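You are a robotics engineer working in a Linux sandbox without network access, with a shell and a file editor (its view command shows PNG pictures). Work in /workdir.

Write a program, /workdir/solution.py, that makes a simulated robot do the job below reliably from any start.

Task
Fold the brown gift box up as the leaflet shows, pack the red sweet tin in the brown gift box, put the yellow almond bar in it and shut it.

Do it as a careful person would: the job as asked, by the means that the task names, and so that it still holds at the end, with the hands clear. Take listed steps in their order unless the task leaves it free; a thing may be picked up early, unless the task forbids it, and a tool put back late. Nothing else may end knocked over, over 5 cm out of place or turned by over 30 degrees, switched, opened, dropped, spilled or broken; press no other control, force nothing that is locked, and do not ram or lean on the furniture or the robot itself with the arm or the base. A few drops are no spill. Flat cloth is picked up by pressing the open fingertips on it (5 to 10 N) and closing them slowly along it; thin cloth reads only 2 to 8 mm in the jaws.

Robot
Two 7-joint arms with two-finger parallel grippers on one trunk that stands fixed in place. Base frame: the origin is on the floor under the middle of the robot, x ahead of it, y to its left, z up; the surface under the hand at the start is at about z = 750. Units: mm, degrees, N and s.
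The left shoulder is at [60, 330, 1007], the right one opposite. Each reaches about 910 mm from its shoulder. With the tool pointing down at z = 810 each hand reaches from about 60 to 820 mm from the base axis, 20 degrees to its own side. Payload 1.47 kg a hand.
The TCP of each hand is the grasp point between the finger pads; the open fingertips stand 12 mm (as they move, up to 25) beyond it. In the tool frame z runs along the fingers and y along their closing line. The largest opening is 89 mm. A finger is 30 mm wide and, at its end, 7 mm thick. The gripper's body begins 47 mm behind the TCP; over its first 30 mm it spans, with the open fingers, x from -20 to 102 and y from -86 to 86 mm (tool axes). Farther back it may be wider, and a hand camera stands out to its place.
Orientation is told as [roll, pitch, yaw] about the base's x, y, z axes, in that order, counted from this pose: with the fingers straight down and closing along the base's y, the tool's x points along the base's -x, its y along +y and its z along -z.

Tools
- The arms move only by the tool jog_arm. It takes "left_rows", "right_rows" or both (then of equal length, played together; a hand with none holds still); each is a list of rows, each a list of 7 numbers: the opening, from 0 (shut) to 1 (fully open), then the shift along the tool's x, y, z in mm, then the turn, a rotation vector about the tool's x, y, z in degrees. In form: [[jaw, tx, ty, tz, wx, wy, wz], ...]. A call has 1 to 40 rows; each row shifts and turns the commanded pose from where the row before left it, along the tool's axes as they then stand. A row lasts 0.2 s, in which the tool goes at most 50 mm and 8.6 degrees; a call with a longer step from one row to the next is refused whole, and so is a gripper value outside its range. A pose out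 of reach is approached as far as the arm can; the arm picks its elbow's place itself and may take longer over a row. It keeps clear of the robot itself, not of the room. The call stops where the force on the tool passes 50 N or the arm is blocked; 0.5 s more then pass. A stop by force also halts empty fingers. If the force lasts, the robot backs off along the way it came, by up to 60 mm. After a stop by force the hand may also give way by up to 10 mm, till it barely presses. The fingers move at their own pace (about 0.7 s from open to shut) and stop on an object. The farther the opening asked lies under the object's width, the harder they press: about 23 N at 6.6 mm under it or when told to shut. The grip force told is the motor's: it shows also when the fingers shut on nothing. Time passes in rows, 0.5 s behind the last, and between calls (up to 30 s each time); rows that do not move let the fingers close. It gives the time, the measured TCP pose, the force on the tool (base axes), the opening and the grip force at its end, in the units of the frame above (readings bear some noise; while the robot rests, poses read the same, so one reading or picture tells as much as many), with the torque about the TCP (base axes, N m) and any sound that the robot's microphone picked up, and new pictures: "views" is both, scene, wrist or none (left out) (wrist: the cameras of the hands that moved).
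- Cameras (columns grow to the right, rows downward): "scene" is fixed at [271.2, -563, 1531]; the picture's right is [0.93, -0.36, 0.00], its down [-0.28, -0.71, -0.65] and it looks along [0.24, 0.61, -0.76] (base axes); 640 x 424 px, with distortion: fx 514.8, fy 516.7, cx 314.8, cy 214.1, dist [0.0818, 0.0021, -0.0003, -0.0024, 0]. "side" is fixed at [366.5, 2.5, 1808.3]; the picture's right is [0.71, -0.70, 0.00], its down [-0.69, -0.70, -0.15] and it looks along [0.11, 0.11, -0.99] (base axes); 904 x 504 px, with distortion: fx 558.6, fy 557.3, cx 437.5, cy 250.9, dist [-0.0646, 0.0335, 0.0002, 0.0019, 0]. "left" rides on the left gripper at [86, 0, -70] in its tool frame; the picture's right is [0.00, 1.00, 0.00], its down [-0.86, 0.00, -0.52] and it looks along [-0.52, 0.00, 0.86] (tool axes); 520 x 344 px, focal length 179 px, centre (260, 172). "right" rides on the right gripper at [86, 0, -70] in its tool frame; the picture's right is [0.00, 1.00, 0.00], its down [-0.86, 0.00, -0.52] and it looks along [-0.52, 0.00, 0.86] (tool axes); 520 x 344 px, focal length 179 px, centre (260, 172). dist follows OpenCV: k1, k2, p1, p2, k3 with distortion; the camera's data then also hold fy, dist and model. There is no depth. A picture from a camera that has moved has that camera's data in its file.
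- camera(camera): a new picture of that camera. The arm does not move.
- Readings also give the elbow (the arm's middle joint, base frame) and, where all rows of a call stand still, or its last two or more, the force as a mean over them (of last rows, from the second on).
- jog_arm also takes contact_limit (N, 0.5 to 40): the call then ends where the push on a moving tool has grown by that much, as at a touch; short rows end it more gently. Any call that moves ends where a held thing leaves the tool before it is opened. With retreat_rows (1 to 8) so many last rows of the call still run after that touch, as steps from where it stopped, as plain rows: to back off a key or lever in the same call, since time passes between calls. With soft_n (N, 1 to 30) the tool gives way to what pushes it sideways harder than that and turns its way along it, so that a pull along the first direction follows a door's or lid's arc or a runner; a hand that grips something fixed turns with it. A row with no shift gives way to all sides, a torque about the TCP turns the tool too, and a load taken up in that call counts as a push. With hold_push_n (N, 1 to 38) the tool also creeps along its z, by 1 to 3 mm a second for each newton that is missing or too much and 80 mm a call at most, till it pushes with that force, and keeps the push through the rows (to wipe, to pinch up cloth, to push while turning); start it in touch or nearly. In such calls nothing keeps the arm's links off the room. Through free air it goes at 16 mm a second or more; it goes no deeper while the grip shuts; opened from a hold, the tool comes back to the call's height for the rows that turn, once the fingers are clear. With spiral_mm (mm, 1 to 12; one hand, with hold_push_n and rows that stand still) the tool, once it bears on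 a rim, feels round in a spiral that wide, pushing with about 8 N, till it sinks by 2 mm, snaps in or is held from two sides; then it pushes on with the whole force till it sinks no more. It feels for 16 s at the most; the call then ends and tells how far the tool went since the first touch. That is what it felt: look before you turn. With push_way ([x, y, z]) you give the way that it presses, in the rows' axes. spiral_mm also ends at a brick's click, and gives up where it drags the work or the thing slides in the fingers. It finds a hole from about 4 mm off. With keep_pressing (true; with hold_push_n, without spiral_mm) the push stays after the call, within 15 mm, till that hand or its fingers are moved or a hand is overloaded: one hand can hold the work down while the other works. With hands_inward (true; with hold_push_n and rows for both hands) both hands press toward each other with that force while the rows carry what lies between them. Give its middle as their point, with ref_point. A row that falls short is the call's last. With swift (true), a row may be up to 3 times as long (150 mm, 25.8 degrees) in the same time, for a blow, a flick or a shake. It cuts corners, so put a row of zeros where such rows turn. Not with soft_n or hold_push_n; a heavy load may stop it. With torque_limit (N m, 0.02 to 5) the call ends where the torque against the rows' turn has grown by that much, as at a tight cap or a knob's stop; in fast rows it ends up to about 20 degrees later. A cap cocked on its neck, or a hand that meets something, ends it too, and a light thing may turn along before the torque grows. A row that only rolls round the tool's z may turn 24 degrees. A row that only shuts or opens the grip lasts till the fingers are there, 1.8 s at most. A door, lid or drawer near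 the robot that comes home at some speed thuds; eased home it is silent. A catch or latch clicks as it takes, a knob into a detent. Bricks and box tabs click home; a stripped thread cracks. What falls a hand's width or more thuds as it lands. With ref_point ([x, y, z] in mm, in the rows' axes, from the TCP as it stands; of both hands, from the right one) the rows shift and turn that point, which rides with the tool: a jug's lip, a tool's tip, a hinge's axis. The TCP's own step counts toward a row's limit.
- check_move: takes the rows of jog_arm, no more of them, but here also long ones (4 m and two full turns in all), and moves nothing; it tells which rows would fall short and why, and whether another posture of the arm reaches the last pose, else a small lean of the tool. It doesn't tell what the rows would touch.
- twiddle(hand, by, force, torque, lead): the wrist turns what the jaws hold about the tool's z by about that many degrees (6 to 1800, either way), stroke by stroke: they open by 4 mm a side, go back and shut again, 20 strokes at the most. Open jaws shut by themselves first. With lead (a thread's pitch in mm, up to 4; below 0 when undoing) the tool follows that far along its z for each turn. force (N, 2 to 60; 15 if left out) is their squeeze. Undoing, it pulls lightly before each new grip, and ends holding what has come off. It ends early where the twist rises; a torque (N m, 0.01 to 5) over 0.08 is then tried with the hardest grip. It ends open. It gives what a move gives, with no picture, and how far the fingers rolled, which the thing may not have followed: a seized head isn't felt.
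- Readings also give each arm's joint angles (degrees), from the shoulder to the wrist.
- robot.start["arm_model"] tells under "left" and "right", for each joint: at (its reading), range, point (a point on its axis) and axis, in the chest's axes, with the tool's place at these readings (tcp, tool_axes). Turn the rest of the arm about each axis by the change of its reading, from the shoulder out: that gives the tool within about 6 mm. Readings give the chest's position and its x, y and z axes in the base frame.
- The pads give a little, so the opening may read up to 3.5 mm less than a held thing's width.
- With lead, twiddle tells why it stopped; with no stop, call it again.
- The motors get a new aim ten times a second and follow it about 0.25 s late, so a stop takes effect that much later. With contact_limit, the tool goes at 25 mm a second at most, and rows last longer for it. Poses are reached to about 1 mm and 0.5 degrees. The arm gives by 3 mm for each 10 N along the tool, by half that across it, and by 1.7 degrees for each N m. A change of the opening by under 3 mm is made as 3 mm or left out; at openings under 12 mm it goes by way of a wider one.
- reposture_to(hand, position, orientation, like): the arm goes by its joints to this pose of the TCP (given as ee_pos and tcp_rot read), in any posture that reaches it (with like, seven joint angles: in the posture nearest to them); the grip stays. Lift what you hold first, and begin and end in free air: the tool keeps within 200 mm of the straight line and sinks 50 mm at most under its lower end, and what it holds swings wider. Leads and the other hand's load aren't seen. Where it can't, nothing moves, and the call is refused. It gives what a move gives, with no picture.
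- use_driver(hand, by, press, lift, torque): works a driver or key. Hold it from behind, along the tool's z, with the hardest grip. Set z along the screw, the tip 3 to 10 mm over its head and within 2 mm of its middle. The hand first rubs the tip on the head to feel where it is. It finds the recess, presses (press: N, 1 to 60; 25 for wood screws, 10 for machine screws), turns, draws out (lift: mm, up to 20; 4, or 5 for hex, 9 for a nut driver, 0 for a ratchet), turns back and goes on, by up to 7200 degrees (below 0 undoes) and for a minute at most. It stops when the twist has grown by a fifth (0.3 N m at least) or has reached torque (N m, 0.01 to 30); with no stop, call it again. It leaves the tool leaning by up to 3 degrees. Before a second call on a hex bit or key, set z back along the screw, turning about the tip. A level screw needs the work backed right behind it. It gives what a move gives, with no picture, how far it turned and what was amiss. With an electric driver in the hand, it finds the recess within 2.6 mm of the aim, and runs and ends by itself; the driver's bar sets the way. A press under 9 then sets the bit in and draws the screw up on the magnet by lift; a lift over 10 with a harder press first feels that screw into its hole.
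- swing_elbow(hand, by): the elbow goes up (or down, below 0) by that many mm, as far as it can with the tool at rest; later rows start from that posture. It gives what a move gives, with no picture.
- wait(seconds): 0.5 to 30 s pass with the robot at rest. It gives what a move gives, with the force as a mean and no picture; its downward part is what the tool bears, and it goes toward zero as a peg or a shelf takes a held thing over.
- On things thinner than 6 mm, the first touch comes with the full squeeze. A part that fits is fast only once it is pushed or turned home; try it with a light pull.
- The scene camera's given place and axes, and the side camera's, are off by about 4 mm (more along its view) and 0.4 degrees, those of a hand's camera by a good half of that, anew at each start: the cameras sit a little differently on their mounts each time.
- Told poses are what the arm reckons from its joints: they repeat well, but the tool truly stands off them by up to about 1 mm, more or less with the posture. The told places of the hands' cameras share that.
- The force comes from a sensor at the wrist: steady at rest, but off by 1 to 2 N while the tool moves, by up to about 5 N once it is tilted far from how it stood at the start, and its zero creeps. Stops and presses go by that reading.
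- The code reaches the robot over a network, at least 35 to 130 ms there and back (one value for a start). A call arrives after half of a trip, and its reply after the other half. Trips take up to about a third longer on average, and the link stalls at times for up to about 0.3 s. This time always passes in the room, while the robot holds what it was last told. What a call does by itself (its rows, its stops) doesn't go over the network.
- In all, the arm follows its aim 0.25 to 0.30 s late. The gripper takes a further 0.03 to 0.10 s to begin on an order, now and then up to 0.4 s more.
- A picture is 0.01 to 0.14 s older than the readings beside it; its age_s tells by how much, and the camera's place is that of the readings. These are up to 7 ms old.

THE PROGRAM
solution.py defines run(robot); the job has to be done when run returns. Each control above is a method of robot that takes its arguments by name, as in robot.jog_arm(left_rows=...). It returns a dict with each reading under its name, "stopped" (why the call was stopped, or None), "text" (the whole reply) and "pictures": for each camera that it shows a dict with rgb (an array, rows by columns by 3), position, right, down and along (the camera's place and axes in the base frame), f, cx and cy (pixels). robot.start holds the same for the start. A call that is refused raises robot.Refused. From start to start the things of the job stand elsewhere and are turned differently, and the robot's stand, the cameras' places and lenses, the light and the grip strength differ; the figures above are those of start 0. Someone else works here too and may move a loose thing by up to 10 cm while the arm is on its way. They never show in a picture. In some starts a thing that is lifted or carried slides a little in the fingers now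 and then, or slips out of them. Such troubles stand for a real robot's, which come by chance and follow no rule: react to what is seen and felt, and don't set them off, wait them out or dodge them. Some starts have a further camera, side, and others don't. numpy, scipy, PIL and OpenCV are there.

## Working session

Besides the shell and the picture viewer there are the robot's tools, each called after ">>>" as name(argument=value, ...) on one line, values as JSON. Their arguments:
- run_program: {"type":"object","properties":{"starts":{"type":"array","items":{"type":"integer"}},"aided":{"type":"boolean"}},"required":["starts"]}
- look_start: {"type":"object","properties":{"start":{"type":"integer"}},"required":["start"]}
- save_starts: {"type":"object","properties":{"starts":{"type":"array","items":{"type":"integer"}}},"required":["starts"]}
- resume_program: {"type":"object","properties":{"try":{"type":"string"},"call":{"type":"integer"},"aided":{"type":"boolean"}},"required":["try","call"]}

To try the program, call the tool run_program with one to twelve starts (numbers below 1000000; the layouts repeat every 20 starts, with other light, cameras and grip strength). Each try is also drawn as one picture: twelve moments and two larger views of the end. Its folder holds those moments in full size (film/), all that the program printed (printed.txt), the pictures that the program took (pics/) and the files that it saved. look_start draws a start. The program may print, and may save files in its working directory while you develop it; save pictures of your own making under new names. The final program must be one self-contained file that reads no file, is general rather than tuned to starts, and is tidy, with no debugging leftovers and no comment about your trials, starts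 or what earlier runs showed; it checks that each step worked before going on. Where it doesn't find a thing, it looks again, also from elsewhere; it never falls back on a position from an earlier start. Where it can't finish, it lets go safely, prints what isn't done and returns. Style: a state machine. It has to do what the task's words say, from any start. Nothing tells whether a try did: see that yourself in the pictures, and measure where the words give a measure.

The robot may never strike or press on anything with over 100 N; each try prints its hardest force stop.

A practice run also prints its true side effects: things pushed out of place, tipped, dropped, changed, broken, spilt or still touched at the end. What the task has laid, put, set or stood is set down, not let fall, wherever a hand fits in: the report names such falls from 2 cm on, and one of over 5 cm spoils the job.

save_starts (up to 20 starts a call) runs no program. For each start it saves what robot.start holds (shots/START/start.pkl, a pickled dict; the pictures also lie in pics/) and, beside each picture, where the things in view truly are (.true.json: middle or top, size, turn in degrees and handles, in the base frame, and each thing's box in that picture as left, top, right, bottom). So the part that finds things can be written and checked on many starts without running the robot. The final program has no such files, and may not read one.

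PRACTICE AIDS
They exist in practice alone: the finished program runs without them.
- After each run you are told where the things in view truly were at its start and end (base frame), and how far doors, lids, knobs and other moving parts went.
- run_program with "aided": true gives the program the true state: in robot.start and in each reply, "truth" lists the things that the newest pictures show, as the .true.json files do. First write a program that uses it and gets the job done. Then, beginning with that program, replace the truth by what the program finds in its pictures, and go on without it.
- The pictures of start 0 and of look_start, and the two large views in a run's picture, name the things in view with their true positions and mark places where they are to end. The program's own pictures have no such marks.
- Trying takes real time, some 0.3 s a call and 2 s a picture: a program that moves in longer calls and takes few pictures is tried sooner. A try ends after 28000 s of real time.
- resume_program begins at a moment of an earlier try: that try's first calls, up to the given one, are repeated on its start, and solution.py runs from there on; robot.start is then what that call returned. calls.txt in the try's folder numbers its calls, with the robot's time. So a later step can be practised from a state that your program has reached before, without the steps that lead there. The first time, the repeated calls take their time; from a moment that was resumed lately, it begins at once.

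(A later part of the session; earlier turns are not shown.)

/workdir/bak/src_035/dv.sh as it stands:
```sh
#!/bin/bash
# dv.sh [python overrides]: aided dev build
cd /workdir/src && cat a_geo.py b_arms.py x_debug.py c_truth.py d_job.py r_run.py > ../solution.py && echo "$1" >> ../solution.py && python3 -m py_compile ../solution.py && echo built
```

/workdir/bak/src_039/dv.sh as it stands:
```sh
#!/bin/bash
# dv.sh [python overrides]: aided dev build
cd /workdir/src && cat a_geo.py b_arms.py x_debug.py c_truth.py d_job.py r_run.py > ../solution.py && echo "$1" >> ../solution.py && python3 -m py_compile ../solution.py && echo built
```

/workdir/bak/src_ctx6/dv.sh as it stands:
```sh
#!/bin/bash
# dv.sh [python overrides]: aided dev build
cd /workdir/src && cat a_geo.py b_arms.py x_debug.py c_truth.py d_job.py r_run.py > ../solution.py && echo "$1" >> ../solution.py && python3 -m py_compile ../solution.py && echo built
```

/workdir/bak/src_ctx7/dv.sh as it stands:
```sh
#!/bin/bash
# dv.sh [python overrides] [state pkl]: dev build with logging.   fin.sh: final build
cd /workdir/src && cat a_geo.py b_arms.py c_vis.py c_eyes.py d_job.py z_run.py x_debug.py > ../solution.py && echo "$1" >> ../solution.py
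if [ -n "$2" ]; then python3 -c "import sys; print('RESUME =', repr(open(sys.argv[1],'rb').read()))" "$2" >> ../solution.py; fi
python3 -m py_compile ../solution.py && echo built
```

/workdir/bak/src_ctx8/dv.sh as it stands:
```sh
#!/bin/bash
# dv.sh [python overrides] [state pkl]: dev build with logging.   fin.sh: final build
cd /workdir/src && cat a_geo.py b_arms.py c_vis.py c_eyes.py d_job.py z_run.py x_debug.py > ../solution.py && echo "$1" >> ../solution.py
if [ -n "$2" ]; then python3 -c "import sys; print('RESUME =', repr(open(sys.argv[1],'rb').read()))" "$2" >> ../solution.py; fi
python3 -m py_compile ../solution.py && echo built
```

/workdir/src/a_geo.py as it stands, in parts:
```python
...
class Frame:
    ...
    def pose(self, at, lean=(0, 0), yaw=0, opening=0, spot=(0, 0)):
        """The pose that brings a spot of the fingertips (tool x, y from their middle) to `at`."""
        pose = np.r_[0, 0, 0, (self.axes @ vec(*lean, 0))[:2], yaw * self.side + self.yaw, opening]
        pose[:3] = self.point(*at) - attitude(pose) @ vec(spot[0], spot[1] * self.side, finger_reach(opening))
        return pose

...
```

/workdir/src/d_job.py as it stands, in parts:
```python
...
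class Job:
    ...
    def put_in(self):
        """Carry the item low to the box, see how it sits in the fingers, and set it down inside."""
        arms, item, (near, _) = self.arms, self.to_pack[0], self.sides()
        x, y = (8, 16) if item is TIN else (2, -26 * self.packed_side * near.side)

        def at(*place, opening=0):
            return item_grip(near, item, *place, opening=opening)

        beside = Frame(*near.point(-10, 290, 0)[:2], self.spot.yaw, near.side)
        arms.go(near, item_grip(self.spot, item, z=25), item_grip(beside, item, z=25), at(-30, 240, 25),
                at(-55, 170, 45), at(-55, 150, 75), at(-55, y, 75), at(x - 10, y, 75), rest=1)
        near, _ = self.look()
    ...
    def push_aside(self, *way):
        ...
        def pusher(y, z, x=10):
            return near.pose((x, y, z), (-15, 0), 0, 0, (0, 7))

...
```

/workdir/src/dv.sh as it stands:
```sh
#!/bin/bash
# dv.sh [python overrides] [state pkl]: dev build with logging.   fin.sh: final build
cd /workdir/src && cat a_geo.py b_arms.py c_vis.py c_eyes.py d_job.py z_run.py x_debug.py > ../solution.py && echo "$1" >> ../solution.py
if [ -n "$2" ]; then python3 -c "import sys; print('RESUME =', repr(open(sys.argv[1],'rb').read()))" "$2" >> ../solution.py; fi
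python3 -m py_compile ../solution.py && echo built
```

```bash
cd /workdir/src; python3 - <<'E'
p='/workdir/src/d_job.py'; t=open(p).read()
def rep(a,b):
    global t
    assert t.count(a)==1,a
    t=t.replace(a,b)
rep("(2, -26 * self.packed_side * near.side)","(2, -24 * self.packed_side * near.side)")
rep("return near.pose((x, y, z), (-15, 0), 0, 0, (0, 7))","return near.pose((x, y, z), (-19, 0), 0, 0, (0, 7))")
open(p,'w').write(t)
E
./dv.sh; python3 mock.py 12 3 > ../w/mock_after.txt 2>&1; grep -n "put_in\|push_aside" ../w/mock_after.txt | cut -c1-220 | head -30; python3 mock.py 12 12 | grep "put_in:117[5-9]"; python3 mock.py all 3 "put_in:11(7[5-9])|reach" | head -30
```

```text
built
65:12 put_in:1145 (28) l.fing~tin:-3@1
66:12 put_in:1156 (3) l.fing~floor:-1@3 l.fing~table:2@3
67:12 put_in:1160 (1) l.link~inner+:-1@1 l.link~top+:-1@1
68:12 put_in:1176 (4) l.body~wing-:1@3
70:12 put_in:1145 (27) r.fing~bar:-0@1
71:12 put_in:1156 (3) r.fing~floor:3@3
72:12 put_in:1160 (1) r.link~top-:-3@1 r.link~inner-:-3@1 r.link~front ear-:2@1
12 put_in:1176 (4) l.body~wing-:1@3 l.fing~top+:7@1 l.fing~inner+:7@1 l.fing~floor:8@4 l.link~top-:8@4 l.link~inner-:8@4 l.fing~table:11@4 l.link~outer+:11@1 l.fing~front ear+:11@1
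12 put_in:1177 (3) l.fing~floor:8@1 l.body~wing-:9@1 l.fing~table:11@1
12 put_in:1178 (5) l.fing~front:11@4
Not done: shut the lid.
Not done: shut the lid.
Not done: shut the lid.
Not done: shut the lid.
Not done: shut the lid.
Not done: shut the lid.
Not done: shut the lid.
Not done: shut the lid.
Not done: shut the lid.
Not done: shut the lid.
Not done: shut the lid.
Not done: shut the lid.
Not done: shut the lid.
Not done: shut the lid.
Not done: shut the lid.
Not done: shut the lid.
Not done: shut the lid.
Not done: shut the lid.
Not done: shut the lid.
Not done: shut the lid.
time 379 []
4092 41752e52db6060d22e201917bb43b123
```

```bash
cd /workdir; src/dv.sh "MAX_TROUBLE = 6
_init = Spy.__init__
def no_side(s, robot):
    _init(s, robot); s.start = dict(robot.start, pictures={c: p for c, p in robot.start['pictures'].items() if c != 'side'})
Spy.__init__ = no_side"
```

```text
built
```

>>> run_program(starts=[212,233,254,275,296,317,338,359,1042,1189], aided=true)

```text
start 212: the program ran to its end; ended at 362 s after 233 calls; force stops 0; side effects: none; picture: runs/045_start212/film.png
truly, at the start (base frame, mm): brown gift box middle [478.0, -35.0, 751.0], turned -97.0 degrees; red sweet tin middle [501.0, 258.0, 760.0], turned -86.0 degrees; brown gift box inside top [482.0, -36.0, 753.0], turned -97.0 degrees; yellow almond bar middle [500.0, -360.0, 759.0], turned -90.0 degrees; brown gift box right inner wall middle [454.0, -233.0, 751.0], turned to 0.0 degrees (shut 90.0, open 0.0); brown gift box left front ear middle [398.0, 99.0, 751.0], turned to -0.0 degrees (shut 90.0, open 0.0); brown gift box right wall top middle [458.0, -199.0, 751.0], turned to 0.0 degrees (shut 90.0, open 0.0); brown gift box right front ear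 middle [370.0, -147.0, 751.0], turned to -0.0 degrees (shut 90.0, open 0.0); brown gift box right outer wall middle [462.0, -164.0, 751.0], turned to 0.0 degrees (shut 90.0, open 0.0); brown gift box left wall top middle [497.0, 129.0, 751.0], turned to 0.0 degrees (shut 90.0, open 0.0); brown gift box left inner wall middle [501.0, 163.0, 751.0], turned to 0.0 degrees (shut 90.0, open 0.0); brown gift box left outer wall middle [493.0, 94.0, 751.0], turned to 0.0 degrees (shut 90.0, open 0.0); brown gift box front wall middle [383.0, -24.0, 751.0], turned to 0.0 degrees (shut 90.0, open 0.0); brown gift box right back ear middle [557.0, -169.0, 751.0], turned to 0.0 degrees (shut 90.0, open 0.0); brown gift box left back ear middle [586.0, 77.0, 751.0], turned to 0.0 degrees (shut 90.0, open 0.0); brown gift box back wall middle [573.0, -46.0, 751.0], turned to -0.0 degrees (shut 90.0, open 0.0)
truly, at the end (base frame, mm): brown gift box middle [457.0, -43.0, 751.0], turned -91.0 degrees; red sweet tin middle [469.0, -2.0, 763.0], turned 175.0 degrees; brown gift box inside top [461.0, -43.0, 753.0], turned -91.0 degrees; yellow almond bar middle [461.0, -69.0, 762.0], turned -1.0 degrees; brown gift box left wall top middle [459.0, 52.0, 814.0], turned to 92.9 degrees (shut 90.0, open 0.0); brown gift box right wall top middle [455.0, -138.0, 814.0], turned to 91.4 degrees (shut 90.0, open 0.0); brown gift box left outer wall middle [459.0, 56.0, 783.0], turned to 89.6 degrees (shut 90.0, open 0.0); brown gift box left front ear middle [423.0, 53.0, 782.0], turned to 89.6 degrees (shut 90.0, open 0.0); brown gift box right outer wall middle [455.0, -142.0, 783.0], turned to 89.6 degrees (shut 90.0, open 0.0); brown gift box right front ear middle [420.0, -137.0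, 782.0], turned to 89.6 degrees (shut 90.0, open 0.0); brown gift box left inner wall middle [459.0, 48.0, 783.0], turned to 86.4 degrees (shut 90.0, open 0.0); brown gift box right inner wall middle [455.0, -134.0, 783.0], turned to 88.0 degrees (shut 90.0, open 0.0); brown gift box left lid wing middle [458.0, 39.0, 789.0], turned to 103.1 degrees (shut 90.0, open 0.0); brown gift box left back ear middle [493.0, 51.0, 781.0], turned to 89.6 degrees (shut 90.0, open 0.0); brown gift box right lid wing middle [455.0, -126.0, 789.0], turned to 99.8 degrees (shut 90.0, open 0.0); brown gift box right back ear middle [490.0, -139.0, 781.0], turned to 89.6 degrees (shut 90.0, open 0.0)
truly, parts that move: brown gift box right inner wall turns from 90 (shut) to 0 (open) degrees: 0 at the start, 0 to 108.8 on the way, 88 at the end; brown gift box left front ear turns from 90 (shut) to 0 (open) degrees: -0 at the start, -18.8 to 164 on the way, 89.6 at the end; brown gift box right wall top turns from 90 (shut) to 0 (open) degrees: 0 at the start, -0.3 to 99 on the way, 91.4 at the end; brown gift box right front ear turns from 90 (shut) to 0 (open) degrees: -0 at the start, -18.8 to 163.7 on the way, 89.6 at the end; brown gift box right outer wall turns from 90 (shut) to 0 (open) degrees: 0 at the start, 0 to 90.4 on the way, 89.6 at the end; brown gift box left wall top turns from 90 (shut) to 0 (open) degrees: 0 at the start, 0 to 94 on the way, 92.9 at the end; brown gift box left inner wall turns from 90 (shut) to 0 (open) degrees: 0 at the start, 0 to 110.4 on the way, 86.4 at the end; brown gift box left outer wall turns from 90 (shut) to 0 (open) degrees: 0 at the start, 0 to 90.4 on the way, 89.6 at the end
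The box is folded, packed and shut.

start 233: the program ran to its end; ended at 352 s after 232 calls; force stops 0; side effects: none; picture: runs/045_start233/film.png
truly, at the start (base frame, mm): brown gift box middle [469.0, 12.0, 751.0], turned -84.0 degrees; red sweet tin middle [488.0, 303.0, 760.0], turned -78.0 degrees; brown gift box inside top [473.0, 12.0, 753.0], turned -84.0 degrees; yellow almond bar middle [501.0, -310.0, 759.0], turned -82.0 degrees; brown gift box left outer wall middle [456.0, 141.0, 751.0], turned to 0.0 degrees (shut 90.0, open 0.0); brown gift box left wall top middle [453.0, 176.0, 751.0], turned to 0.0 degrees (shut 90.0, open 0.0); brown gift box left inner wall middle [450.0, 210.0, 751.0], turned to 0.0 degrees (shut 90.0, open 0.0); brown gift box left front ear middle [363.0, 126.0, 751.0], turned to -0.0 degrees (shut 90.0, open 0.0); brown gift box left back ear middle [551.0, 144.0, 751.0], turned to 0.0 degrees (shut 90.0, open 0.0); brown gift box front wall middle [374.0, 3.0, 751.0], turned to 0.0 degrees (shut 90.0, open 0.0); brown gift box right inner wall middle [489.0, -186.0, 751.0], turned to 0.0 degrees (shut 90.0, open 0.0); brown gift box right wall top middle [485.0, -152.0, 751.0], turned to 0.0 degrees (shut 90.0, open 0.0); brown gift box right front ear middle [388.0, -120.0, 751.0], turned to -0.0 degrees (shut 90.0, open 0.0); brown gift box right outer wall middle [482.0, -117.0, 751.0], turned to 0.0 degrees (shut 90.0, open 0.0); brown gift box back wall middle [564.0, 22.0, 751.0], turned to -0.0 degrees (shut 90.0, open 0.0); brown gift box left lid wing middle [648.0, 141.0, 751.0], turned to 0.0 degrees (shut 90.0, open 0.0)
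truly, at the end (base frame, mm): brown gift box middle [446.0, 16.0, 751.0], turned -90.0 degrees; brown gift box inside top [450.0, 16.0, 753.0], turned -90.0 degrees; yellow almond bar middle [451.0, -9.0, 762.0], turned 0.0 degrees; brown gift box left wall top middle [445.0, 111.0, 814.0], turned to 90.5 degrees (shut 90.0, open 0.0); brown gift box right wall top middle [446.0, -79.0, 815.0], turned to 89.1 degrees (shut 90.0, open 0.0); brown gift box left outer wall middle [445.0, 115.0, 783.0], turned to 89.6 degrees (shut 90.0, open 0.0); brown gift box left front ear middle [410.0, 111.0, 782.0], turned to 89.6 degrees (shut 90.0, open 0.0); brown gift box right outer wall middle [446.0, -83.0, 783.0], turned to 89.6 degrees (shut 90.0, open 0.0); brown gift box right front ear middle [410.0, -79.0, 782.0], turned to 89.6 degrees (shut 90.0, open 0.0); brown gift box left inner wall middle [445.0, 107.0, 783.0], turned to 88.9 degrees (shut 90.0, open 0.0); brown gift box right inner wall middle [446.0, -75.0, 784.0], turned to 90.2 degrees (shut 90.0, open 0.0); brown gift box left lid wing middle [445.0, 99.0, 789.0], turned to 99.7 degrees (shut 90.0, open 0.0); brown gift box left back ear middle [480.0, 111.0, 781.0], turned to 89.6 degrees (shut 90.0, open 0.0); brown gift box right lid wing middle [446.0, -66.0, 789.0], turned to 103.0 degrees (shut 90.0, open 0.0); brown gift box right back ear middle [480.0, -79.0, 781.0], turned to 89.6 degrees (shut 90.0, open 0.0); brown gift box lid middle [446.0, 16.0, 812.0], turned to 90.9 degrees (shut 90.0, open 0.0)
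truly, parts that move: brown gift box left outer wall turns from 90 (shut) to 0 (open) degrees: 0 at the start, 0 to 90.4 on the way, 89.6 at the end; brown gift box left wall top turns from 90 (shut) to 0 (open) degrees: 0 at the start, -0.3 to 99.3 on the way, 90.5 at the end; brown gift box left inner wall turns from 90 (shut) to 0 (open) degrees: 0 at the start, 0 to 108.5 on the way, 88.9 at the end; brown gift box left front ear turns from 90 (shut) to 0 (open) degrees: -0 at the start, -16.3 to 166.2 on the way, 89.6 at the end; brown gift box left back ear turns from 90 (shut) to 0 (open) degrees: 0 at the start, -78.5 to 157.5 on the way, 89.6 at the end; brown gift box front wall turns from 90 (shut) to 0 (open) degrees: 0 at the start, 0 to 142.7 on the way, 89.2 at the end; brown gift box right inner wall turns from 90 (shut) to 0 (open) degrees: 0 at the start, 0 to 108.3 on the way, 90.2 at the end; brown gift box right wall top turns from 90 (shut) to 0 (open) degrees: 0 at the start, 0 to 91.2 on the way, 89.1 at the end
The box is folded, packed and shut.

start 254: the program ran to its end; ended at 379 s after 248 calls; force stops 0; side effects: none; picture: runs/045_start254/film.png
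truly, at the start (base frame, mm): brown gift box middle [521.0, 21.0, 751.0], turned -108.0 degrees; red sweet tin middle [551.0, 302.0, 760.0], turned -100.0 degrees; brown gift box inside top [525.0, 20.0, 753.0], turned -108.0 degrees; yellow almond bar middle [537.0, -306.0, 759.0], turned -95.0 degrees; brown gift box right wall top middle [469.0, -135.0, 751.0], turned to 0.0 degrees (shut 90.0, open 0.0); brown gift box right inner wall middle [459.0, -168.0, 751.0], turned to 0.0 degrees (shut 90.0, open 0.0); brown gift box right outer wall middle [480.0, -102.0, 751.0], turned to 0.0 degrees (shut 90.0, open 0.0); brown gift box right front ear middle [393.0, -67.0, 751.0], turned to -0.0 degrees (shut 90.0, open 0.0); brown gift box right back ear middle [572.0, -126.0, 751.0], turned to 0.0 degrees (shut 90.0, open 0.0); brown gift box left front ear middle [470.0, 168.0, 751.0], turned to -0.0 degrees (shut 90.0, open 0.0); brown gift box front wall middle [430.0, 51.0, 751.0], turned to 0.0 degrees (shut 90.0, open 0.0); brown gift box left outer wall middle [562.0, 145.0, 751.0], turned to 0.0 degrees (shut 90.0, open 0.0); brown gift box left wall top middle [572.0, 178.0, 751.0], turned to 0.0 degrees (shut 90.0, open 0.0); brown gift box left inner wall middle [583.0, 210.0, 751.0], turned to 0.0 degrees (shut 90.0, open 0.0); brown gift box back wall middle [612.0, -9.0, 751.0], turned to -0.0 degrees (shut 90.0, open 0.0); brown gift box right lid wing middle [667.0, -143.0, 751.0], turned to 0.0 degrees (shut 90.0, open 0.0)
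truly, at the end (base frame, mm): brown gift box middle [493.0, 45.0, 751.0], turned -92.0 degrees; red sweet tin middle [502.0, 88.0, 763.0], turned 176.0 degrees; brown gift box inside top [497.0, 45.0, 753.0], turned -92.0 degrees; yellow almond bar middle [493.0, 20.0, 762.0], turned -2.0 degrees; brown gift box left wall top middle [497.0, 140.0, 815.0], turned to 90.2 degrees (shut 90.0, open 0.0); brown gift box right wall top middle [490.0, -50.0, 814.0], turned to 90.8 degrees (shut 90.0, open 0.0); brown gift box left outer wall middle [497.0, 144.0, 783.0], turned to 89.6 degrees (shut 90.0, open 0.0); brown gift box left front ear middle [462.0, 142.0, 782.0], turned to 89.6 degrees (shut 90.0, open 0.0); brown gift box right outer wall middle [489.0, -53.0, 783.0], turned to 89.6 degrees (shut 90.0, open 0.0); brown gift box right front ear middle [454.0, -48.0, 782.0], turned to 89.6 degrees (shut 90.0, open 0.0); brown gift box left inner wall middle [497.0, 137.0, 783.0], turned to 89.1 degrees (shut 90.0, open 0.0); brown gift box right inner wall middle [490.0, -46.0, 783.0], turned to 88.6 degrees (shut 90.0, open 0.0); brown gift box left lid wing middle [497.0, 128.0, 789.0], turned to 100.6 degrees (shut 90.0, open 0.0); brown gift box left back ear middle [532.0, 139.0, 781.0], turned to 89.6 degrees (shut 90.0, open 0.0); brown gift box right lid wing middle [490.0, -36.0, 789.0], turned to 103.1 degrees (shut 90.0, open 0.0); brown gift box right back ear middle [524.0, -51.0, 781.0], turned to 89.6 degrees (shut 90.0, open 0.0)
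truly, parts that move: brown gift box right wall top turns from 90 (shut) to 0 (open) degrees: 0 at the start, 0 to 97.5 on the way, 90.8 at the end; brown gift box right inner wall turns from 90 (shut) to 0 (open) degrees: 0 at the start, 0 to 109.2 on the way, 88.6 at the end; brown gift box right outer wall turns from 90 (shut) to 0 (open) degrees: 0 at the start, 0 to 90.4 on the way, 89.6 at the end; brown gift box right front ear turns from 90 (shut) to 0 (open) degrees: -0 at the start, -11.1 to 166.3 on the way, 89.6 at the end; brown gift box right back ear turns from 90 (shut) to 0 (open) degrees: 0 at the start, -78.3 to 155.9 on the way, 89.6 at the end; brown gift box left front ear turns from 90 (shut) to 0 (open) degrees: -0 at the start, -11.1 to 166.9 on the way, 89.6 at the end; brown gift box front wall turns from 90 (shut) to 0 (open) degrees: 0 at the start, 0 to 140.5 on the way, 89.7 at the end; brown gift box left outer wall turns from 90 (shut) to 0 (open) degrees: 0 at the start, 0 to 90.4 on the way, 89.6 at the end
The box is folded, packed and shut.

start 275: the program ran to its end; ended at 347 s after 235 calls; force stops 0; side effects: none; picture: runs/045_start275/film.png
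truly, at the start (base frame, mm): brown gift box middle [563.0, -23.0, 751.0], turned -60.0 degrees; red sweet tin middle [607.0, 266.0, 760.0], turned -86.0 degrees; brown gift box inside top [567.0, -21.0, 753.0], turned -60.0 degrees; yellow almond bar middle [600.0, -362.0, 759.0], turned -86.0 degrees; brown gift box right front ear middle [543.0, -177.0, 751.0], turned to -0.0 degrees (shut 90.0, open 0.0); brown gift box left inner wall middle [464.0, 150.0, 751.0], turned to 0.0 degrees (shut 90.0, open 0.0); brown gift box left front ear middle [420.0, 37.0, 751.0], turned to -0.0 degrees (shut 90.0, open 0.0); brown gift box front wall middle [481.0, -70.0, 751.0], turned to 0.0 degrees (shut 90.0, open 0.0); brown gift box left wall top middle [481.0, 120.0, 751.0], turned to 0.0 degrees (shut 90.0, open 0.0); brown gift box right wall top middle [646.0, -166.0, 751.0], turned to 0.0 degrees (shut 90.0, open 0.0); brown gift box right inner wall middle [663.0, -195.0, 751.0], turned to 0.0 degrees (shut 90.0, open 0.0); brown gift box right outer wall middle [628.0, -135.0, 751.0], turned to 0.0 degrees (shut 90.0, open 0.0); brown gift box left outer wall middle [498.0, 90.0, 751.0], turned to 0.0 degrees (shut 90.0, open 0.0); brown gift box left back ear middle [583.0, 131.0, 751.0], turned to 0.0 degrees (shut 90.0, open 0.0); brown gift box right back ear middle [707.0, -83.0, 751.0], turned to 0.0 degrees (shut 90.0, open 0.0); brown gift box back wall middle [646.0, 25.0, 751.0], turned to -0.0 degrees (shut 90.0, open 0.0)
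truly, at the end (base frame, mm): brown gift box middle [501.0, -20.0, 751.0], turned -91.0 degrees; red sweet tin middle [515.0, 21.0, 763.0], turned 173.0 degrees; brown gift box inside top [505.0, -20.0, 753.0], turned -91.0 degrees; yellow almond bar middle [503.0, -44.0, 762.0], turned -1.0 degrees; brown gift box left wall top middle [502.0, 75.0, 814.0], turned to 93.5 degrees (shut 90.0, open 0.0); brown gift box right wall top middle [500.0, -115.0, 814.0], turned to 91.1 degrees (shut 90.0, open 0.0); brown gift box left outer wall middle [502.0, 78.0, 783.0], turned to 89.6 degrees (shut 90.0, open 0.0); brown gift box right outer wall middle [500.0, -119.0, 783.0], turned to 89.6 degrees (shut 90.0, open 0.0); brown gift box left front ear middle [466.0, 75.0, 782.0], turned to 89.6 degrees (shut 90.0, open 0.0); brown gift box right front ear middle [464.0, -115.0, 782.0], turned to 89.6 degrees (shut 90.0, open 0.0); brown gift box left inner wall middle [502.0, 71.0, 783.0], turned to 85.8 degrees (shut 90.0, open 0.0); brown gift box right inner wall middle [500.0, -111.0, 783.0], turned to 88.3 degrees (shut 90.0, open 0.0); brown gift box left lid wing middle [502.0, 62.0, 789.0], turned to 103.1 degrees (shut 90.0, open 0.0); brown gift box left back ear middle [537.0, 75.0, 781.0], turned to 89.6 degrees (shut 90.0, open 0.0); brown gift box right lid wing middle [500.0, -103.0, 789.0], turned to 99.8 degrees (shut 90.0, open 0.0); brown gift box right back ear middle [534.0, -116.0, 781.0], turned to 89.6 degrees (shut 90.0, open 0.0)
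truly, parts that move: brown gift box right front ear turns from 90 (shut) to 0 (open) degrees: -0 at the start, -16.2 to 162.4 on the way, 89.6 at the end; brown gift box left inner wall turns from 90 (shut) to 0 (open) degrees: 0 at the start, 0 to 109.5 on the way, 85.8 at the end; brown gift box left front ear turns from 90 (shut) to 0 (open) degrees: -0 at the start, -16.2 to 165.4 on the way, 89.6 at the end; brown gift box front wall turns from 90 (shut) to 0 (open) degrees: 0 at the start, 0 to 142.6 on the way, 89.2 at the end; brown gift box left wall top turns from 90 (shut) to 0 (open) degrees: 0 at the start, 0 to 94 on the way, 93.5 at the end; brown gift box right wall top turns from 90 (shut) to 0 (open) degrees: 0 at the start, -0.3 to 99.3 on the way, 91.1 at the end; brown gift box right inner wall turns from 90 (shut) to 0 (open) degrees: 0 at the start, 0 to 109.1 on the way, 88.3 at the end; brown gift box right outer wall turns from 90 (shut) to 0 (open) degrees: 0 at the start, 0 to 90.4 on the way, 89.6 at the end
The box is folded, packed and shut.

start 296: the program ran to its end; ended at 367 s after 238 calls; force stops 0; side effects: none; picture: runs/045_start296/film.png
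truly, at the start (base frame, mm): brown gift box middle [577.0, 106.0, 751.0], turned -77.0 degrees; red sweet tin middle [584.0, 407.0, 760.0], turned -83.0 degrees; brown gift box inside top [581.0, 107.0, 753.0], turned -77.0 degrees; yellow almond bar middle [599.0, -213.0, 759.0], turned -90.0 degrees; brown gift box left front ear middle [457.0, 205.0, 751.0], turned to -0.0 degrees (shut 90.0, open 0.0); brown gift box right front ear middle [513.0, -35.0, 751.0], turned to -0.0 degrees (shut 90.0, open 0.0); brown gift box left inner wall middle [532.0, 300.0, 751.0], turned to 0.0 degrees (shut 90.0, open 0.0); brown gift box left wall top middle [540.0, 267.0, 751.0], turned to 0.0 degrees (shut 90.0, open 0.0); brown gift box front wall middle [484.0, 85.0, 751.0], turned to 0.0 degrees (shut 90.0, open 0.0); brown gift box left outer wall middle [548.0, 233.0, 751.0], turned to 0.0 degrees (shut 90.0, open 0.0); brown gift box right outer wall middle [606.0, -21.0, 751.0], turned to 0.0 degrees (shut 90.0, open 0.0); brown gift box right wall top middle [614.0, -54.0, 751.0], turned to 0.0 degrees (shut 90.0, open 0.0); brown gift box right inner wall middle [622.0, -88.0, 751.0], turned to 0.0 degrees (shut 90.0, open 0.0); brown gift box left back ear middle [641.0, 248.0, 751.0], turned to 0.0 degrees (shut 90.0, open 0.0)
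truly, at the end (base frame, mm): brown gift box middle [488.0, 107.0, 751.0], turned -88.0 degrees; red sweet tin middle [500.0, 146.0, 763.0], turned 180.0 degrees; brown gift box inside top [492.0, 107.0, 753.0], turned -88.0 degrees; yellow almond bar middle [491.0, 84.0, 762.0], turned 2.0 degrees; brown gift box left wall top middle [485.0, 202.0, 814.0], turned to 90.9 degrees (shut 90.0, open 0.0); brown gift box right wall top middle [491.0, 12.0, 815.0], turned to 90.1 degrees (shut 90.0, open 0.0); brown gift box left outer wall middle [485.0, 205.0, 783.0], turned to 89.6 degrees (shut 90.0, open 0.0); brown gift box right outer wall middle [491.0, 8.0, 783.0], turned to 89.6 degrees (shut 90.0, open 0.0); brown gift box left front ear middle [449.0, 201.0, 782.0], turned to 89.6 degrees (shut 90.0, open 0.0); brown gift box left inner wall middle [485.0, 198.0, 783.0], turned to 88.5 degrees (shut 90.0, open 0.0); brown gift box right inner wall middle [491.0, 15.0, 783.0], turned to 89.2 degrees (shut 90.0, open 0.0); brown gift box left lid wing middle [485.0, 190.0, 789.0], turned to 100.0 degrees (shut 90.0, open 0.0); brown gift box left back ear middle [519.0, 203.0, 781.0], turned to 89.6 degrees (shut 90.0, open 0.0); brown gift box right lid wing middle [490.0, 25.0, 789.0], turned to 103.1 degrees (shut 90.0, open 0.0); brown gift box right back ear middle [526.0, 13.0, 781.0], turned to 89.6 degrees (shut 90.0, open 0.0); brown gift box lid middle [488.0, 107.0, 812.0], turned to 91.0 degrees (shut 90.0, open 0.0)
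truly, parts that move: brown gift box left front ear turns from 90 (shut) to 0 (open) degrees: -0 at the start, -25.5 to 167.6 on the way, 89.6 at the end; brown gift box right front ear turns from 90 (shut) to 0 (open) degrees: -0 at the start, -25.5 to 168.1 on the way, 89.6 at the end; brown gift box left inner wall turns from 90 (shut) to 0 (open) degrees: 0 at the start, 0 to 108 on the way, 88.5 at the end; brown gift box left wall top turns from 90 (shut) to 0 (open) degrees: 0 at the start, -0.3 to 99.3 on the way, 90.9 at the end; brown gift box front wall turns from 90 (shut) to 0 (open) degrees: 0 at the start, 0 to 146 on the way, 89.2 at the end; brown gift box left outer wall turns from 90 (shut) to 0 (open) degrees: 0 at the start, 0 to 90.4 on the way, 89.6 at the end; brown gift box right outer wall turns from 90 (shut) to 0 (open) degrees: 0 at the start, 0 to 90.4 on the way, 89.6 at the end; brown gift box right wall top turns from 90 (shut) to 0 (open) degrees: 0 at the start, 0 to 98.3 on the way, 90.1 at the end
The box is folded, packed and shut.

start 317: the program ran to its end; ended at 359 s after 235 calls; force stops 0; side effects: none; picture: runs/045_start317/film.png
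truly, at the start (base frame, mm): brown gift box middle [563.0, 0.0, 751.0], turned -90.0 degrees; red sweet tin middle [594.0, 304.0, 760.0], turned -86.0 degrees; brown gift box inside top [567.0, 0.0, 753.0], turned -90.0 degrees; yellow almond bar middle [602.0, -311.0, 759.0], turned -85.0 degrees; brown gift box left front ear middle [469.0, 124.0, 751.0], turned to -0.0 degrees (shut 90.0, open 0.0); brown gift box left inner wall middle [563.0, 199.0, 751.0], turned to 0.0 degrees (shut 90.0, open 0.0); brown gift box left wall top middle [563.0, 165.0, 751.0], turned to 0.0 degrees (shut 90.0, open 0.0); brown gift box left outer wall middle [563.0, 130.0, 751.0], turned to 0.0 degrees (shut 90.0, open 0.0); brown gift box front wall middle [468.0, 0.0, 751.0], turned to 0.0 degrees (shut 90.0, open 0.0); brown gift box left back ear middle [657.0, 123.0, 751.0], turned to 0.0 degrees (shut 90.0, open 0.0)
truly, at the end (base frame, mm): brown gift box middle [503.0, 12.0, 751.0], turned -90.0 degrees; red sweet tin middle [516.0, 47.0, 763.0], turned 174.0 degrees; brown gift box inside top [507.0, 12.0, 753.0], turned -90.0 degrees; yellow almond bar middle [505.0, -13.0, 762.0], turned 0.0 degrees; brown gift box left wall top middle [504.0, 107.0, 814.0], turned to 91.0 degrees (shut 90.0, open 0.0); brown gift box right wall top middle [503.0, -83.0, 815.0], turned to 88.9 degrees (shut 90.0, open 0.0); brown gift box left outer wall middle [504.0, 110.0, 783.0], turned to 89.6 degrees (shut 90.0, open 0.0); brown gift box left front ear middle [469.0, 107.0, 782.0], turned to 89.6 degrees (shut 90.0, open 0.0); brown gift box right outer wall middle [503.0, -87.0, 783.0], turned to 89.6 degrees (shut 90.0, open 0.0); brown gift box right front ear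 middle [467.0, -83.0, 782.0], turned to 89.6 degrees (shut 90.0, open 0.0); brown gift box left inner wall middle [504.0, 103.0, 783.0], turned to 88.3 degrees (shut 90.0, open 0.0); brown gift box right inner wall middle [503.0, -80.0, 784.0], turned to 90.4 degrees (shut 90.0, open 0.0); brown gift box left lid wing middle [504.0, 95.0, 789.0], turned to 100.0 degrees (shut 90.0, open 0.0); brown gift box left back ear middle [539.0, 107.0, 781.0], turned to 89.6 degrees (shut 90.0, open 0.0); brown gift box right lid wing middle [503.0, -70.0, 789.0], turned to 103.1 degrees (shut 90.0, open 0.0); brown gift box right back ear middle [537.0, -84.0, 781.0], turned to 89.6 degrees (shut 90.0, open 0.0)
truly, parts that move: brown gift box left front ear turns from 90 (shut) to 0 (open) degrees: -0 at the start, -16.7 to 166.3 on the way, 89.6 at the end; brown gift box left inner wall turns from 90 (shut) to 0 (open) degrees: 0 at the start, 0 to 109.2 on the way, 88.3 at the end; brown gift box left wall top turns from 90 (shut) to 0 (open) degrees: 0 at the start, -0.3 to 99.3 on the way, 91 at the end; brown gift box left outer wall turns from 90 (shut) to 0 (open) degrees: 0 at the start, 0 to 90.4 on the way, 89.6 at the end; brown gift box front wall turns from 90 (shut) to 0 (open) degrees: 0 at the start, 0 to 142.9 on the way, 89.2 at the end; brown gift box left back ear turns from 90 (shut) to 0 (open) degrees: 0 at the start, -78.5 to 156.6 on the way, 89.6 at the end; brown gift box right front ear turns from 90 (shut) to 0 (open) degrees: -0 at the start, -16.7 to 163.4 on the way, 89.6 at the end; brown gift box right inner wall turns from 90 (shut) to 0 (open) degrees: 0 at the start, 0 to 108.4 on the way, 90.4 at the end
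The box is folded, packed and shut.

start 338: the program ran to its end; ended at 354 s after 232 calls; force stops 0; side effects: none; picture: runs/045_start338/film.png
truly, at the start (base frame, mm): brown gift box middle [520.0, 6.0, 751.0], turned -101.0 degrees; red sweet tin middle [544.0, 311.0, 760.0], turned -77.0 degrees; brown gift box inside top [524.0, 5.0, 753.0], turned -101.0 degrees; yellow almond bar middle [550.0, -310.0, 759.0], turned -90.0 degrees; brown gift box left front ear middle [452.0, 145.0, 751.0], turned to -0.0 degrees (shut 90.0, open 0.0); brown gift box right inner wall middle [482.0, -190.0, 751.0], turned to 0.0 degrees (shut 90.0, open 0.0); brown gift box right wall top middle [488.0, -156.0, 751.0], turned to 0.0 degrees (shut 90.0, open 0.0); brown gift box left outer wall middle [546.0, 133.0, 751.0], turned to 0.0 degrees (shut 90.0, open 0.0); brown gift box right outer wall middle [495.0, -122.0, 751.0], turned to 0.0 degrees (shut 90.0, open 0.0); brown gift box left wall top middle [553.0, 167.0, 751.0], turned to 0.0 degrees (shut 90.0, open 0.0); brown gift box left inner wall middle [559.0, 201.0, 751.0], turned to 0.0 degrees (shut 90.0, open 0.0); brown gift box right front ear middle [404.0, -97.0, 751.0], turned to -0.0 degrees (shut 90.0, open 0.0); brown gift box front wall middle [427.0, 24.0, 751.0], turned to 0.0 degrees (shut 90.0, open 0.0); brown gift box right back ear middle [589.0, -134.0, 751.0], turned to 0.0 degrees (shut 90.0, open 0.0); brown gift box left back ear middle [637.0, 108.0, 751.0], turned to 0.0 degrees (shut 90.0, open 0.0); brown gift box right lid wing middle [686.0, -140.0, 751.0], turned to 0.0 degrees (shut 90.0, open 0.0)
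truly, at the end (base frame, mm): brown gift box middle [476.0, 20.0, 751.0], turned -90.0 degrees; red sweet tin middle [489.0, 62.0, 763.0], turned 176.0 degrees; brown gift box inside top [480.0, 20.0, 753.0], turned -90.0 degrees; yellow almond bar middle [479.0, -5.0, 762.0], turned 0.0 degrees; brown gift box left wall top middle [476.0, 115.0, 814.0], turned to 91.9 degrees (shut 90.0, open 0.0); brown gift box right wall top middle [476.0, -75.0, 815.0], turned to 89.7 degrees (shut 90.0, open 0.0); brown gift box left outer wall middle [476.0, 118.0, 783.0], turned to 89.6 degrees (shut 90.0, open 0.0); brown gift box right outer wall middle [476.0, -79.0, 783.0], turned to 89.6 degrees (shut 90.0, open 0.0); brown gift box left front ear middle [441.0, 115.0, 782.0], turned to 89.6 degrees (shut 90.0, open 0.0); brown gift box right front ear middle [440.0, -75.0, 782.0], turned to 89.6 degrees (shut 90.0, open 0.0); brown gift box left inner wall middle [476.0, 111.0, 783.0], turned to 87.4 degrees (shut 90.0, open 0.0); brown gift box right inner wall middle [476.0, -71.0, 784.0], turned to 89.6 degrees (shut 90.0, open 0.0); brown gift box left lid wing middle [476.0, 103.0, 789.0], turned to 100.0 degrees (shut 90.0, open 0.0); brown gift box left back ear middle [511.0, 115.0, 781.0], turned to 89.6 degrees (shut 90.0, open 0.0); brown gift box right lid wing middle [476.0, -62.0, 789.0], turned to 103.1 degrees (shut 90.0, open 0.0); brown gift box right back ear middle [511.0, -75.0, 781.0], turned to 89.6 degrees (shut 90.0, open 0.0)
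truly, parts that move: brown gift box left front ear turns from 90 (shut) to 0 (open) degrees: -0 at the start, -15.5 to 161.5 on the way, 89.6 at the end; brown gift box right inner wall turns from 90 (shut) to 0 (open) degrees: 0 at the start, 0 to 109.3 on the way, 89.6 at the end; brown gift box right wall top turns from 90 (shut) to 0 (open) degrees: 0 at the start, 0 to 95.6 on the way, 89.7 at the end; brown gift box left outer wall turns from 90 (shut) to 0 (open) degrees: 0 at the start, 0 to 90.4 on the way, 89.6 at the end; brown gift box right outer wall turns from 90 (shut) to 0 (open) degrees: 0 at the start, 0 to 90.4 on the way, 89.6 at the end; brown gift box left wall top turns from 90 (shut) to 0 (open) degrees: 0 at the start, -0.3 to 99.3 on the way, 91.9 at the end; brown gift box left inner wall turns from 90 (shut) to 0 (open) degrees: 0 at the start, 0 to 108.9 on the way, 87.4 at the end; brown gift box right front ear turns from 90 (shut) to 0 (open) degrees: -0 at the start, -15.5 to 164.3 on the way, 89.6 at the end
The box is folded, packed and shut.

start 359: the program ran to its end; ended at 376 s after 247 calls; force stops 0; side effects: none; picture: runs/045_start359/film.png
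truly, at the start (base frame, mm): brown gift box middle [482.0, 25.0, 751.0], turned -101.0 degrees; red sweet tin middle [501.0, 312.0, 760.0], turned -116.0 degrees; brown gift box inside top [486.0, 24.0, 753.0], turned -101.0 degrees; yellow almond bar middle [497.0, -305.0, 759.0], turned -99.0 degrees; brown gift box right inner wall middle [443.0, -171.0, 751.0], turned to 0.0 degrees (shut 90.0, open 0.0); brown gift box right wall top middle [450.0, -137.0, 751.0], turned to 0.0 degrees (shut 90.0, open 0.0); brown gift box right outer wall middle [457.0, -103.0, 751.0], turned to 0.0 degrees (shut 90.0, open 0.0); brown gift box right front ear middle [365.0, -78.0, 751.0], turned to -0.0 degrees (shut 90.0, open 0.0); brown gift box right back ear middle [550.0, -115.0, 751.0], turned to 0.0 degrees (shut 90.0, open 0.0); brown gift box left front ear middle [413.0, 164.0, 751.0], turned to -0.0 degrees (shut 90.0, open 0.0); brown gift box left wall top middle [514.0, 187.0, 751.0], turned to 0.0 degrees (shut 90.0, open 0.0); brown gift box left outer wall middle [507.0, 152.0, 751.0], turned to 0.0 degrees (shut 90.0, open 0.0); brown gift box left inner wall middle [520.0, 220.0, 751.0], turned to 0.0 degrees (shut 90.0, open 0.0); brown gift box front wall middle [388.0, 43.0, 751.0], turned to 0.0 degrees (shut 90.0, open 0.0); brown gift box right lid wing middle [647.0, -121.0, 751.0], turned to 0.0 degrees (shut 90.0, open 0.0); brown gift box back wall middle [576.0, 6.0, 751.0], turned to -0.0 degrees (shut 90.0, open 0.0)
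truly, at the end (base frame, mm): brown gift box middle [452.0, 40.0, 751.0], turned -91.0 degrees; red sweet tin middle [467.0, 80.0, 763.0], turned 174.0 degrees; brown gift box inside top [456.0, 40.0, 753.0], turned -91.0 degrees; yellow almond bar middle [456.0, 13.0, 762.0], turned 0.0 degrees; brown gift box left wall top middle [453.0, 135.0, 814.0], turned to 91.4 degrees (shut 90.0, open 0.0); brown gift box right wall top middle [451.0, -55.0, 814.0], turned to 90.9 degrees (shut 90.0, open 0.0); brown gift box left outer wall middle [453.0, 138.0, 783.0], turned to 89.6 degrees (shut 90.0, open 0.0); brown gift box left front ear middle [418.0, 135.0, 782.0], turned to 89.6 degrees (shut 90.0, open 0.0); brown gift box right outer wall middle [451.0, -59.0, 783.0], turned to 89.6 degrees (shut 90.0, open 0.0); brown gift box right front ear middle [415.0, -55.0, 782.0], turned to 89.6 degrees (shut 90.0, open 0.0); brown gift box left inner wall middle [453.0, 131.0, 783.0], turned to 88.0 degrees (shut 90.0, open 0.0); brown gift box right inner wall middle [451.0, -52.0, 783.0], turned to 88.4 degrees (shut 90.0, open 0.0); brown gift box left lid wing middle [453.0, 123.0, 789.0], turned to 99.9 degrees (shut 90.0, open 0.0); brown gift box left back ear middle [488.0, 135.0, 781.0], turned to 89.6 degrees (shut 90.0, open 0.0); brown gift box right lid wing middle [451.0, -42.0, 789.0], turned to 103.1 degrees (shut 90.0, open 0.0); brown gift box right back ear middle [486.0, -56.0, 781.0], turned to 89.6 degrees (shut 90.0, open 0.0)
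truly, parts that move: brown gift box right inner wall turns from 90 (shut) to 0 (open) degrees: 0 at the start, 0 to 109.2 on the way, 88.4 at the end; brown gift box right wall top turns from 90 (shut) to 0 (open) degrees: 0 at the start, -0.1 to 98.9 on the way, 90.9 at the end; brown gift box right outer wall turns from 90 (shut) to 0 (open) degrees: 0 at the start, -0.1 to 90.4 on the way, 89.6 at the end; brown gift box right front ear turns from 90 (shut) to 0 (open) degrees: -0 at the start, -15.6 to 165.2 on the way, 89.6 at the end; brown gift box right back ear turns from 90 (shut) to 0 (open) degrees: 0 at the start, -78.8 to 156.5 on the way, 89.6 at the end; brown gift box left front ear turns from 90 (shut) to 0 (open) degrees: -0 at the start, -15.6 to 161.2 on the way, 89.6 at the end; brown gift box left wall top turns from 90 (shut) to 0 (open) degrees: 0 at the start, -0.3 to 99.1 on the way, 91.4 at the end; brown gift box left outer wall turns from 90 (shut) to 0 (open) degrees: 0 at the start, 0 to 90.4 on the way, 89.6 at the end
While trying to pack the tin and the bar: the bar is no longer where it was.
The box is folded, packed and shut.

start 1042: the program ran to its end; ended at 236 s after 146 calls; force stops 0; side effects: none; picture: runs/045_start1042/film.png
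truly, at the start (base frame, mm): brown gift box middle [531.0, -23.0, 751.0], turned -89.0 degrees; red sweet tin middle [528.0, 260.0, 760.0], turned -79.0 degrees; brown gift box inside top [535.0, -23.0, 753.0], turned -89.0 degrees; yellow almond bar middle [536.0, -359.0, 759.0], turned -93.0 degrees; brown gift box right front ear middle [439.0, -148.0, 751.0], turned to -0.0 degrees (shut 90.0, open 0.0); brown gift box right inner wall middle [534.0, -222.0, 751.0], turned to 0.0 degrees (shut 90.0, open 0.0); brown gift box right wall top middle [533.0, -188.0, 751.0], turned to 0.0 degrees (shut 90.0, open 0.0); brown gift box right outer wall middle [533.0, -153.0, 751.0], turned to 0.0 degrees (shut 90.0, open 0.0); brown gift box front wall middle [436.0, -24.0, 751.0], turned to 0.0 degrees (shut 90.0, open 0.0); brown gift box left front ear middle [436.0, 100.0, 751.0], turned to -0.0 degrees (shut 90.0, open 0.0); brown gift box right back ear middle [627.0, -145.0, 751.0], turned to 0.0 degrees (shut 90.0, open 0.0); brown gift box left wall top middle [529.0, 142.0, 751.0], turned to 0.0 degrees (shut 90.0, open 0.0); brown gift box left inner wall middle [529.0, 176.0, 751.0], turned to 0.0 degrees (shut 90.0, open 0.0); brown gift box left outer wall middle [530.0, 107.0, 751.0], turned to 0.0 degrees (shut 90.0, open 0.0); brown gift box back wall middle [627.0, -22.0, 751.0], turned to -0.0 degrees (shut 90.0, open 0.0); brown gift box right lid wing middle [723.0, -131.0, 751.0], turned to 0.0 degrees (shut 90.0, open 0.0)
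truly, at the end (base frame, mm): brown gift box middle [474.0, -20.0, 751.0], turned -93.0 degrees; red sweet tin middle [528.0, 260.0, 760.0], turned -79.0 degrees; brown gift box inside top [478.0, -20.0, 753.0], turned -93.0 degrees; yellow almond bar middle [536.0, -359.0, 759.0], turned -93.0 degrees; brown gift box left inner wall middle [486.0, 179.0, 752.0], turned to -0.0 degrees (shut 90.0, open 0.0); brown gift box right inner wall middle [463.0, -219.0, 752.0], turned to 0.3 degrees (shut 90.0, open 0.0); brown gift box right lid wing middle [549.0, -135.0, 877.0], turned to 0.2 degrees (shut 90.0, open 0.0); brown gift box left lid wing middle [560.0, 85.0, 877.0], turned to 6.4 degrees (shut 90.0, open 0.0); brown gift box left wall top middle [484.0, 144.0, 752.0], turned to -0.0 degrees (shut 90.0, open 0.0); brown gift box right wall top middle [465.0, -185.0, 752.0], turned to -0.3 degrees (shut 90.0, open 0.0); brown gift box left front ear middle [408.0, 108.0, 780.0], turned to -5.0 degrees (shut 90.0, open 0.0); brown gift box left outer wall middle [482.0, 110.0, 752.0], turned to 0.0 degrees (shut 90.0, open 0.0); brown gift box right outer wall middle [467.0, -150.0, 752.0], turned to 0.1 degrees (shut 90.0, open 0.0); brown gift box right front ear middle [426.0, -109.0, 788.0], turned to 96.6 degrees (shut 90.0, open 0.0); brown gift box right back ear middle [509.0, -115.0, 785.0], turned to 93.9 degrees (shut 90.0, open 0.0); brown gift box left back ear middle [566.0, 93.0, 779.0], turned to -36.0 degrees (shut 90.0, open 0.0)
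truly, parts that move: brown gift box right front ear turns from 90 (shut) to 0 (open) degrees: -0 at the start, -18.4 to 164.9 on the way, 96.6 at the end; brown gift box right inner wall turns from 90 (shut) to 0 (open) degrees: 0 at the start, 0 to 0.3 on the way, 0.3 at the end; brown gift box right wall top turns from 90 (shut) to 0 (open) degrees: 0 at the start, -0.3 to 0.1 on the way, -0.3 at the end; brown gift box right outer wall turns from 90 (shut) to 0 (open) degrees: 0 at the start, 0 to 1.5 on the way, 0.1 at the end; brown gift box front wall turns from 90 (shut) to 0 (open) degrees: 0 at the start, 0 to 143.5 on the way, 81.7 at the end; brown gift box left front ear turns from 90 (shut) to 0 (open) degrees: -0 at the start, -18.4 to -0 on the way, -5 at the end; brown gift box right back ear turns from 90 (shut) to 0 (open) degrees: 0 at the start, -78 to 159.1 on the way, 93.9 at the end; brown gift box left wall top turns from 90 (shut) to 0 (open) degrees: 0 at the start, 0 to 0 on the way, -0 at the end
Not done: fold the ears in, roll the side walls in, fold the lid's flaps, pack the tin and the bar, shut the lid.

start 1189: the program ran to its end; ended at 393 s after 262 calls; force stops 0; side effects: none; picture: runs/045_start1189/film.png
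truly, at the start (base frame, mm): brown gift box middle [524.0, 8.0, 751.0], turned -107.0 degrees; red sweet tin middle [544.0, 300.0, 760.0], turned -79.0 degrees; brown gift box inside top [528.0, 7.0, 753.0], turned -107.0 degrees; yellow almond bar middle [556.0, -309.0, 759.0], turned -92.0 degrees; brown gift box right inner wall middle [465.0, -182.0, 751.0], turned to 0.0 degrees (shut 90.0, open 0.0); brown gift box right wall top middle [475.0, -149.0, 751.0], turned to 0.0 degrees (shut 90.0, open 0.0); brown gift box right outer wall middle [485.0, -116.0, 751.0], turned to 0.0 degrees (shut 90.0, open 0.0); brown gift box right front ear middle [397.0, -82.0, 751.0], turned to -0.0 degrees (shut 90.0, open 0.0); brown gift box left front ear middle [472.0, 154.0, 751.0], turned to -0.0 degrees (shut 90.0, open 0.0); brown gift box right back ear middle [577.0, -138.0, 751.0], turned to 0.0 degrees (shut 90.0, open 0.0); brown gift box left wall top middle [574.0, 165.0, 751.0], turned to 0.0 degrees (shut 90.0, open 0.0); brown gift box left inner wall middle [584.0, 198.0, 751.0], turned to 0.0 degrees (shut 90.0, open 0.0); brown gift box left outer wall middle [563.0, 132.0, 751.0], turned to 0.0 degrees (shut 90.0, open 0.0); brown gift box front wall middle [433.0, 37.0, 751.0], turned to 0.0 degrees (shut 90.0, open 0.0); brown gift box back wall middle [616.0, -21.0, 751.0], turned to -0.0 degrees (shut 90.0, open 0.0); brown gift box right lid wing middle [673.0, -155.0, 751.0], turned to 0.0 degrees (shut 90.0, open 0.0)
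truly, at the end (base frame, mm): brown gift box middle [474.0, 20.0, 751.0], turned -87.0 degrees; red sweet tin middle [483.0, 63.0, 763.0], turned 178.0 degrees; brown gift box inside top [478.0, 20.0, 753.0], turned -87.0 degrees; yellow almond bar middle [480.0, -5.0, 762.0], turned 3.0 degrees; brown gift box right wall top middle [479.0, -75.0, 815.0], turned to 89.0 degrees (shut 90.0, open 0.0); brown gift box left wall top middle [470.0, 115.0, 814.0], turned to 91.0 degrees (shut 90.0, open 0.0); brown gift box right outer wall middle [479.0, -79.0, 783.0], turned to 89.6 degrees (shut 90.0, open 0.0); brown gift box left outer wall middle [469.0, 118.0, 783.0], turned to 89.6 degrees (shut 90.0, open 0.0); brown gift box right front ear middle [443.0, -77.0, 782.0], turned to 89.6 degrees (shut 90.0, open 0.0); brown gift box left front ear middle [434.0, 113.0, 782.0], turned to 89.6 degrees (shut 90.0, open 0.0); brown gift box right inner wall middle [479.0, -71.0, 784.0], turned to 90.3 degrees (shut 90.0, open 0.0); brown gift box left inner wall middle [470.0, 111.0, 783.0], turned to 88.4 degrees (shut 90.0, open 0.0); brown gift box left lid wing middle [470.0, 103.0, 789.0], turned to 99.8 degrees (shut 90.0, open 0.0); brown gift box right lid wing middle [478.0, -62.0, 789.0], turned to 103.1 degrees (shut 90.0, open 0.0); brown gift box right back ear middle [514.0, -73.0, 781.0], turned to 89.6 degrees (shut 90.0, open 0.0); brown gift box left back ear middle [504.0, 117.0, 781.0], turned to 89.6 degrees (shut 90.0, open 0.0)
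truly, parts that move: brown gift box right inner wall turns from 90 (shut) to 0 (open) degrees: 0 at the start, 0 to 109.2 on the way, 90.3 at the end; brown gift box right wall top turns from 90 (shut) to 0 (open) degrees: 0 at the start, -0.1 to 90.6 on the way, 89 at the end; brown gift box right outer wall turns from 90 (shut) to 0 (open) degrees: 0 at the start, 0 to 90.4 on the way, 89.6 at the end; brown gift box right front ear turns from 90 (shut) to 0 (open) degrees: -0 at the start, -13.9 to 162.4 on the way, 89.6 at the end; brown gift box left front ear turns from 90 (shut) to 0 (open) degrees: -0 at the start, -13.9 to 161.3 on the way, 89.6 at the end; brown gift box right back ear turns from 90 (shut) to 0 (open) degrees: 0 at the start, -78.8 to 158.3 on the way, 89.6 at the end; brown gift box left wall top turns from 90 (shut) to 0 (open) degrees: 0 at the start, -0.3 to 99.3 on the way, 91 at the end; brown gift box left inner wall turns from 90 (shut) to 0 (open) degrees: 0 at the start, 0 to 109.5 on the way, 88.4 at the end
While trying to pack the tin and the bar: the tin is no longer where it was.
While trying to pack the tin and the bar: a thing slipped out of the fingers.
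While trying to pack the tin and the bar: a pose was out of reach.
The box is folded, packed and shut.
```

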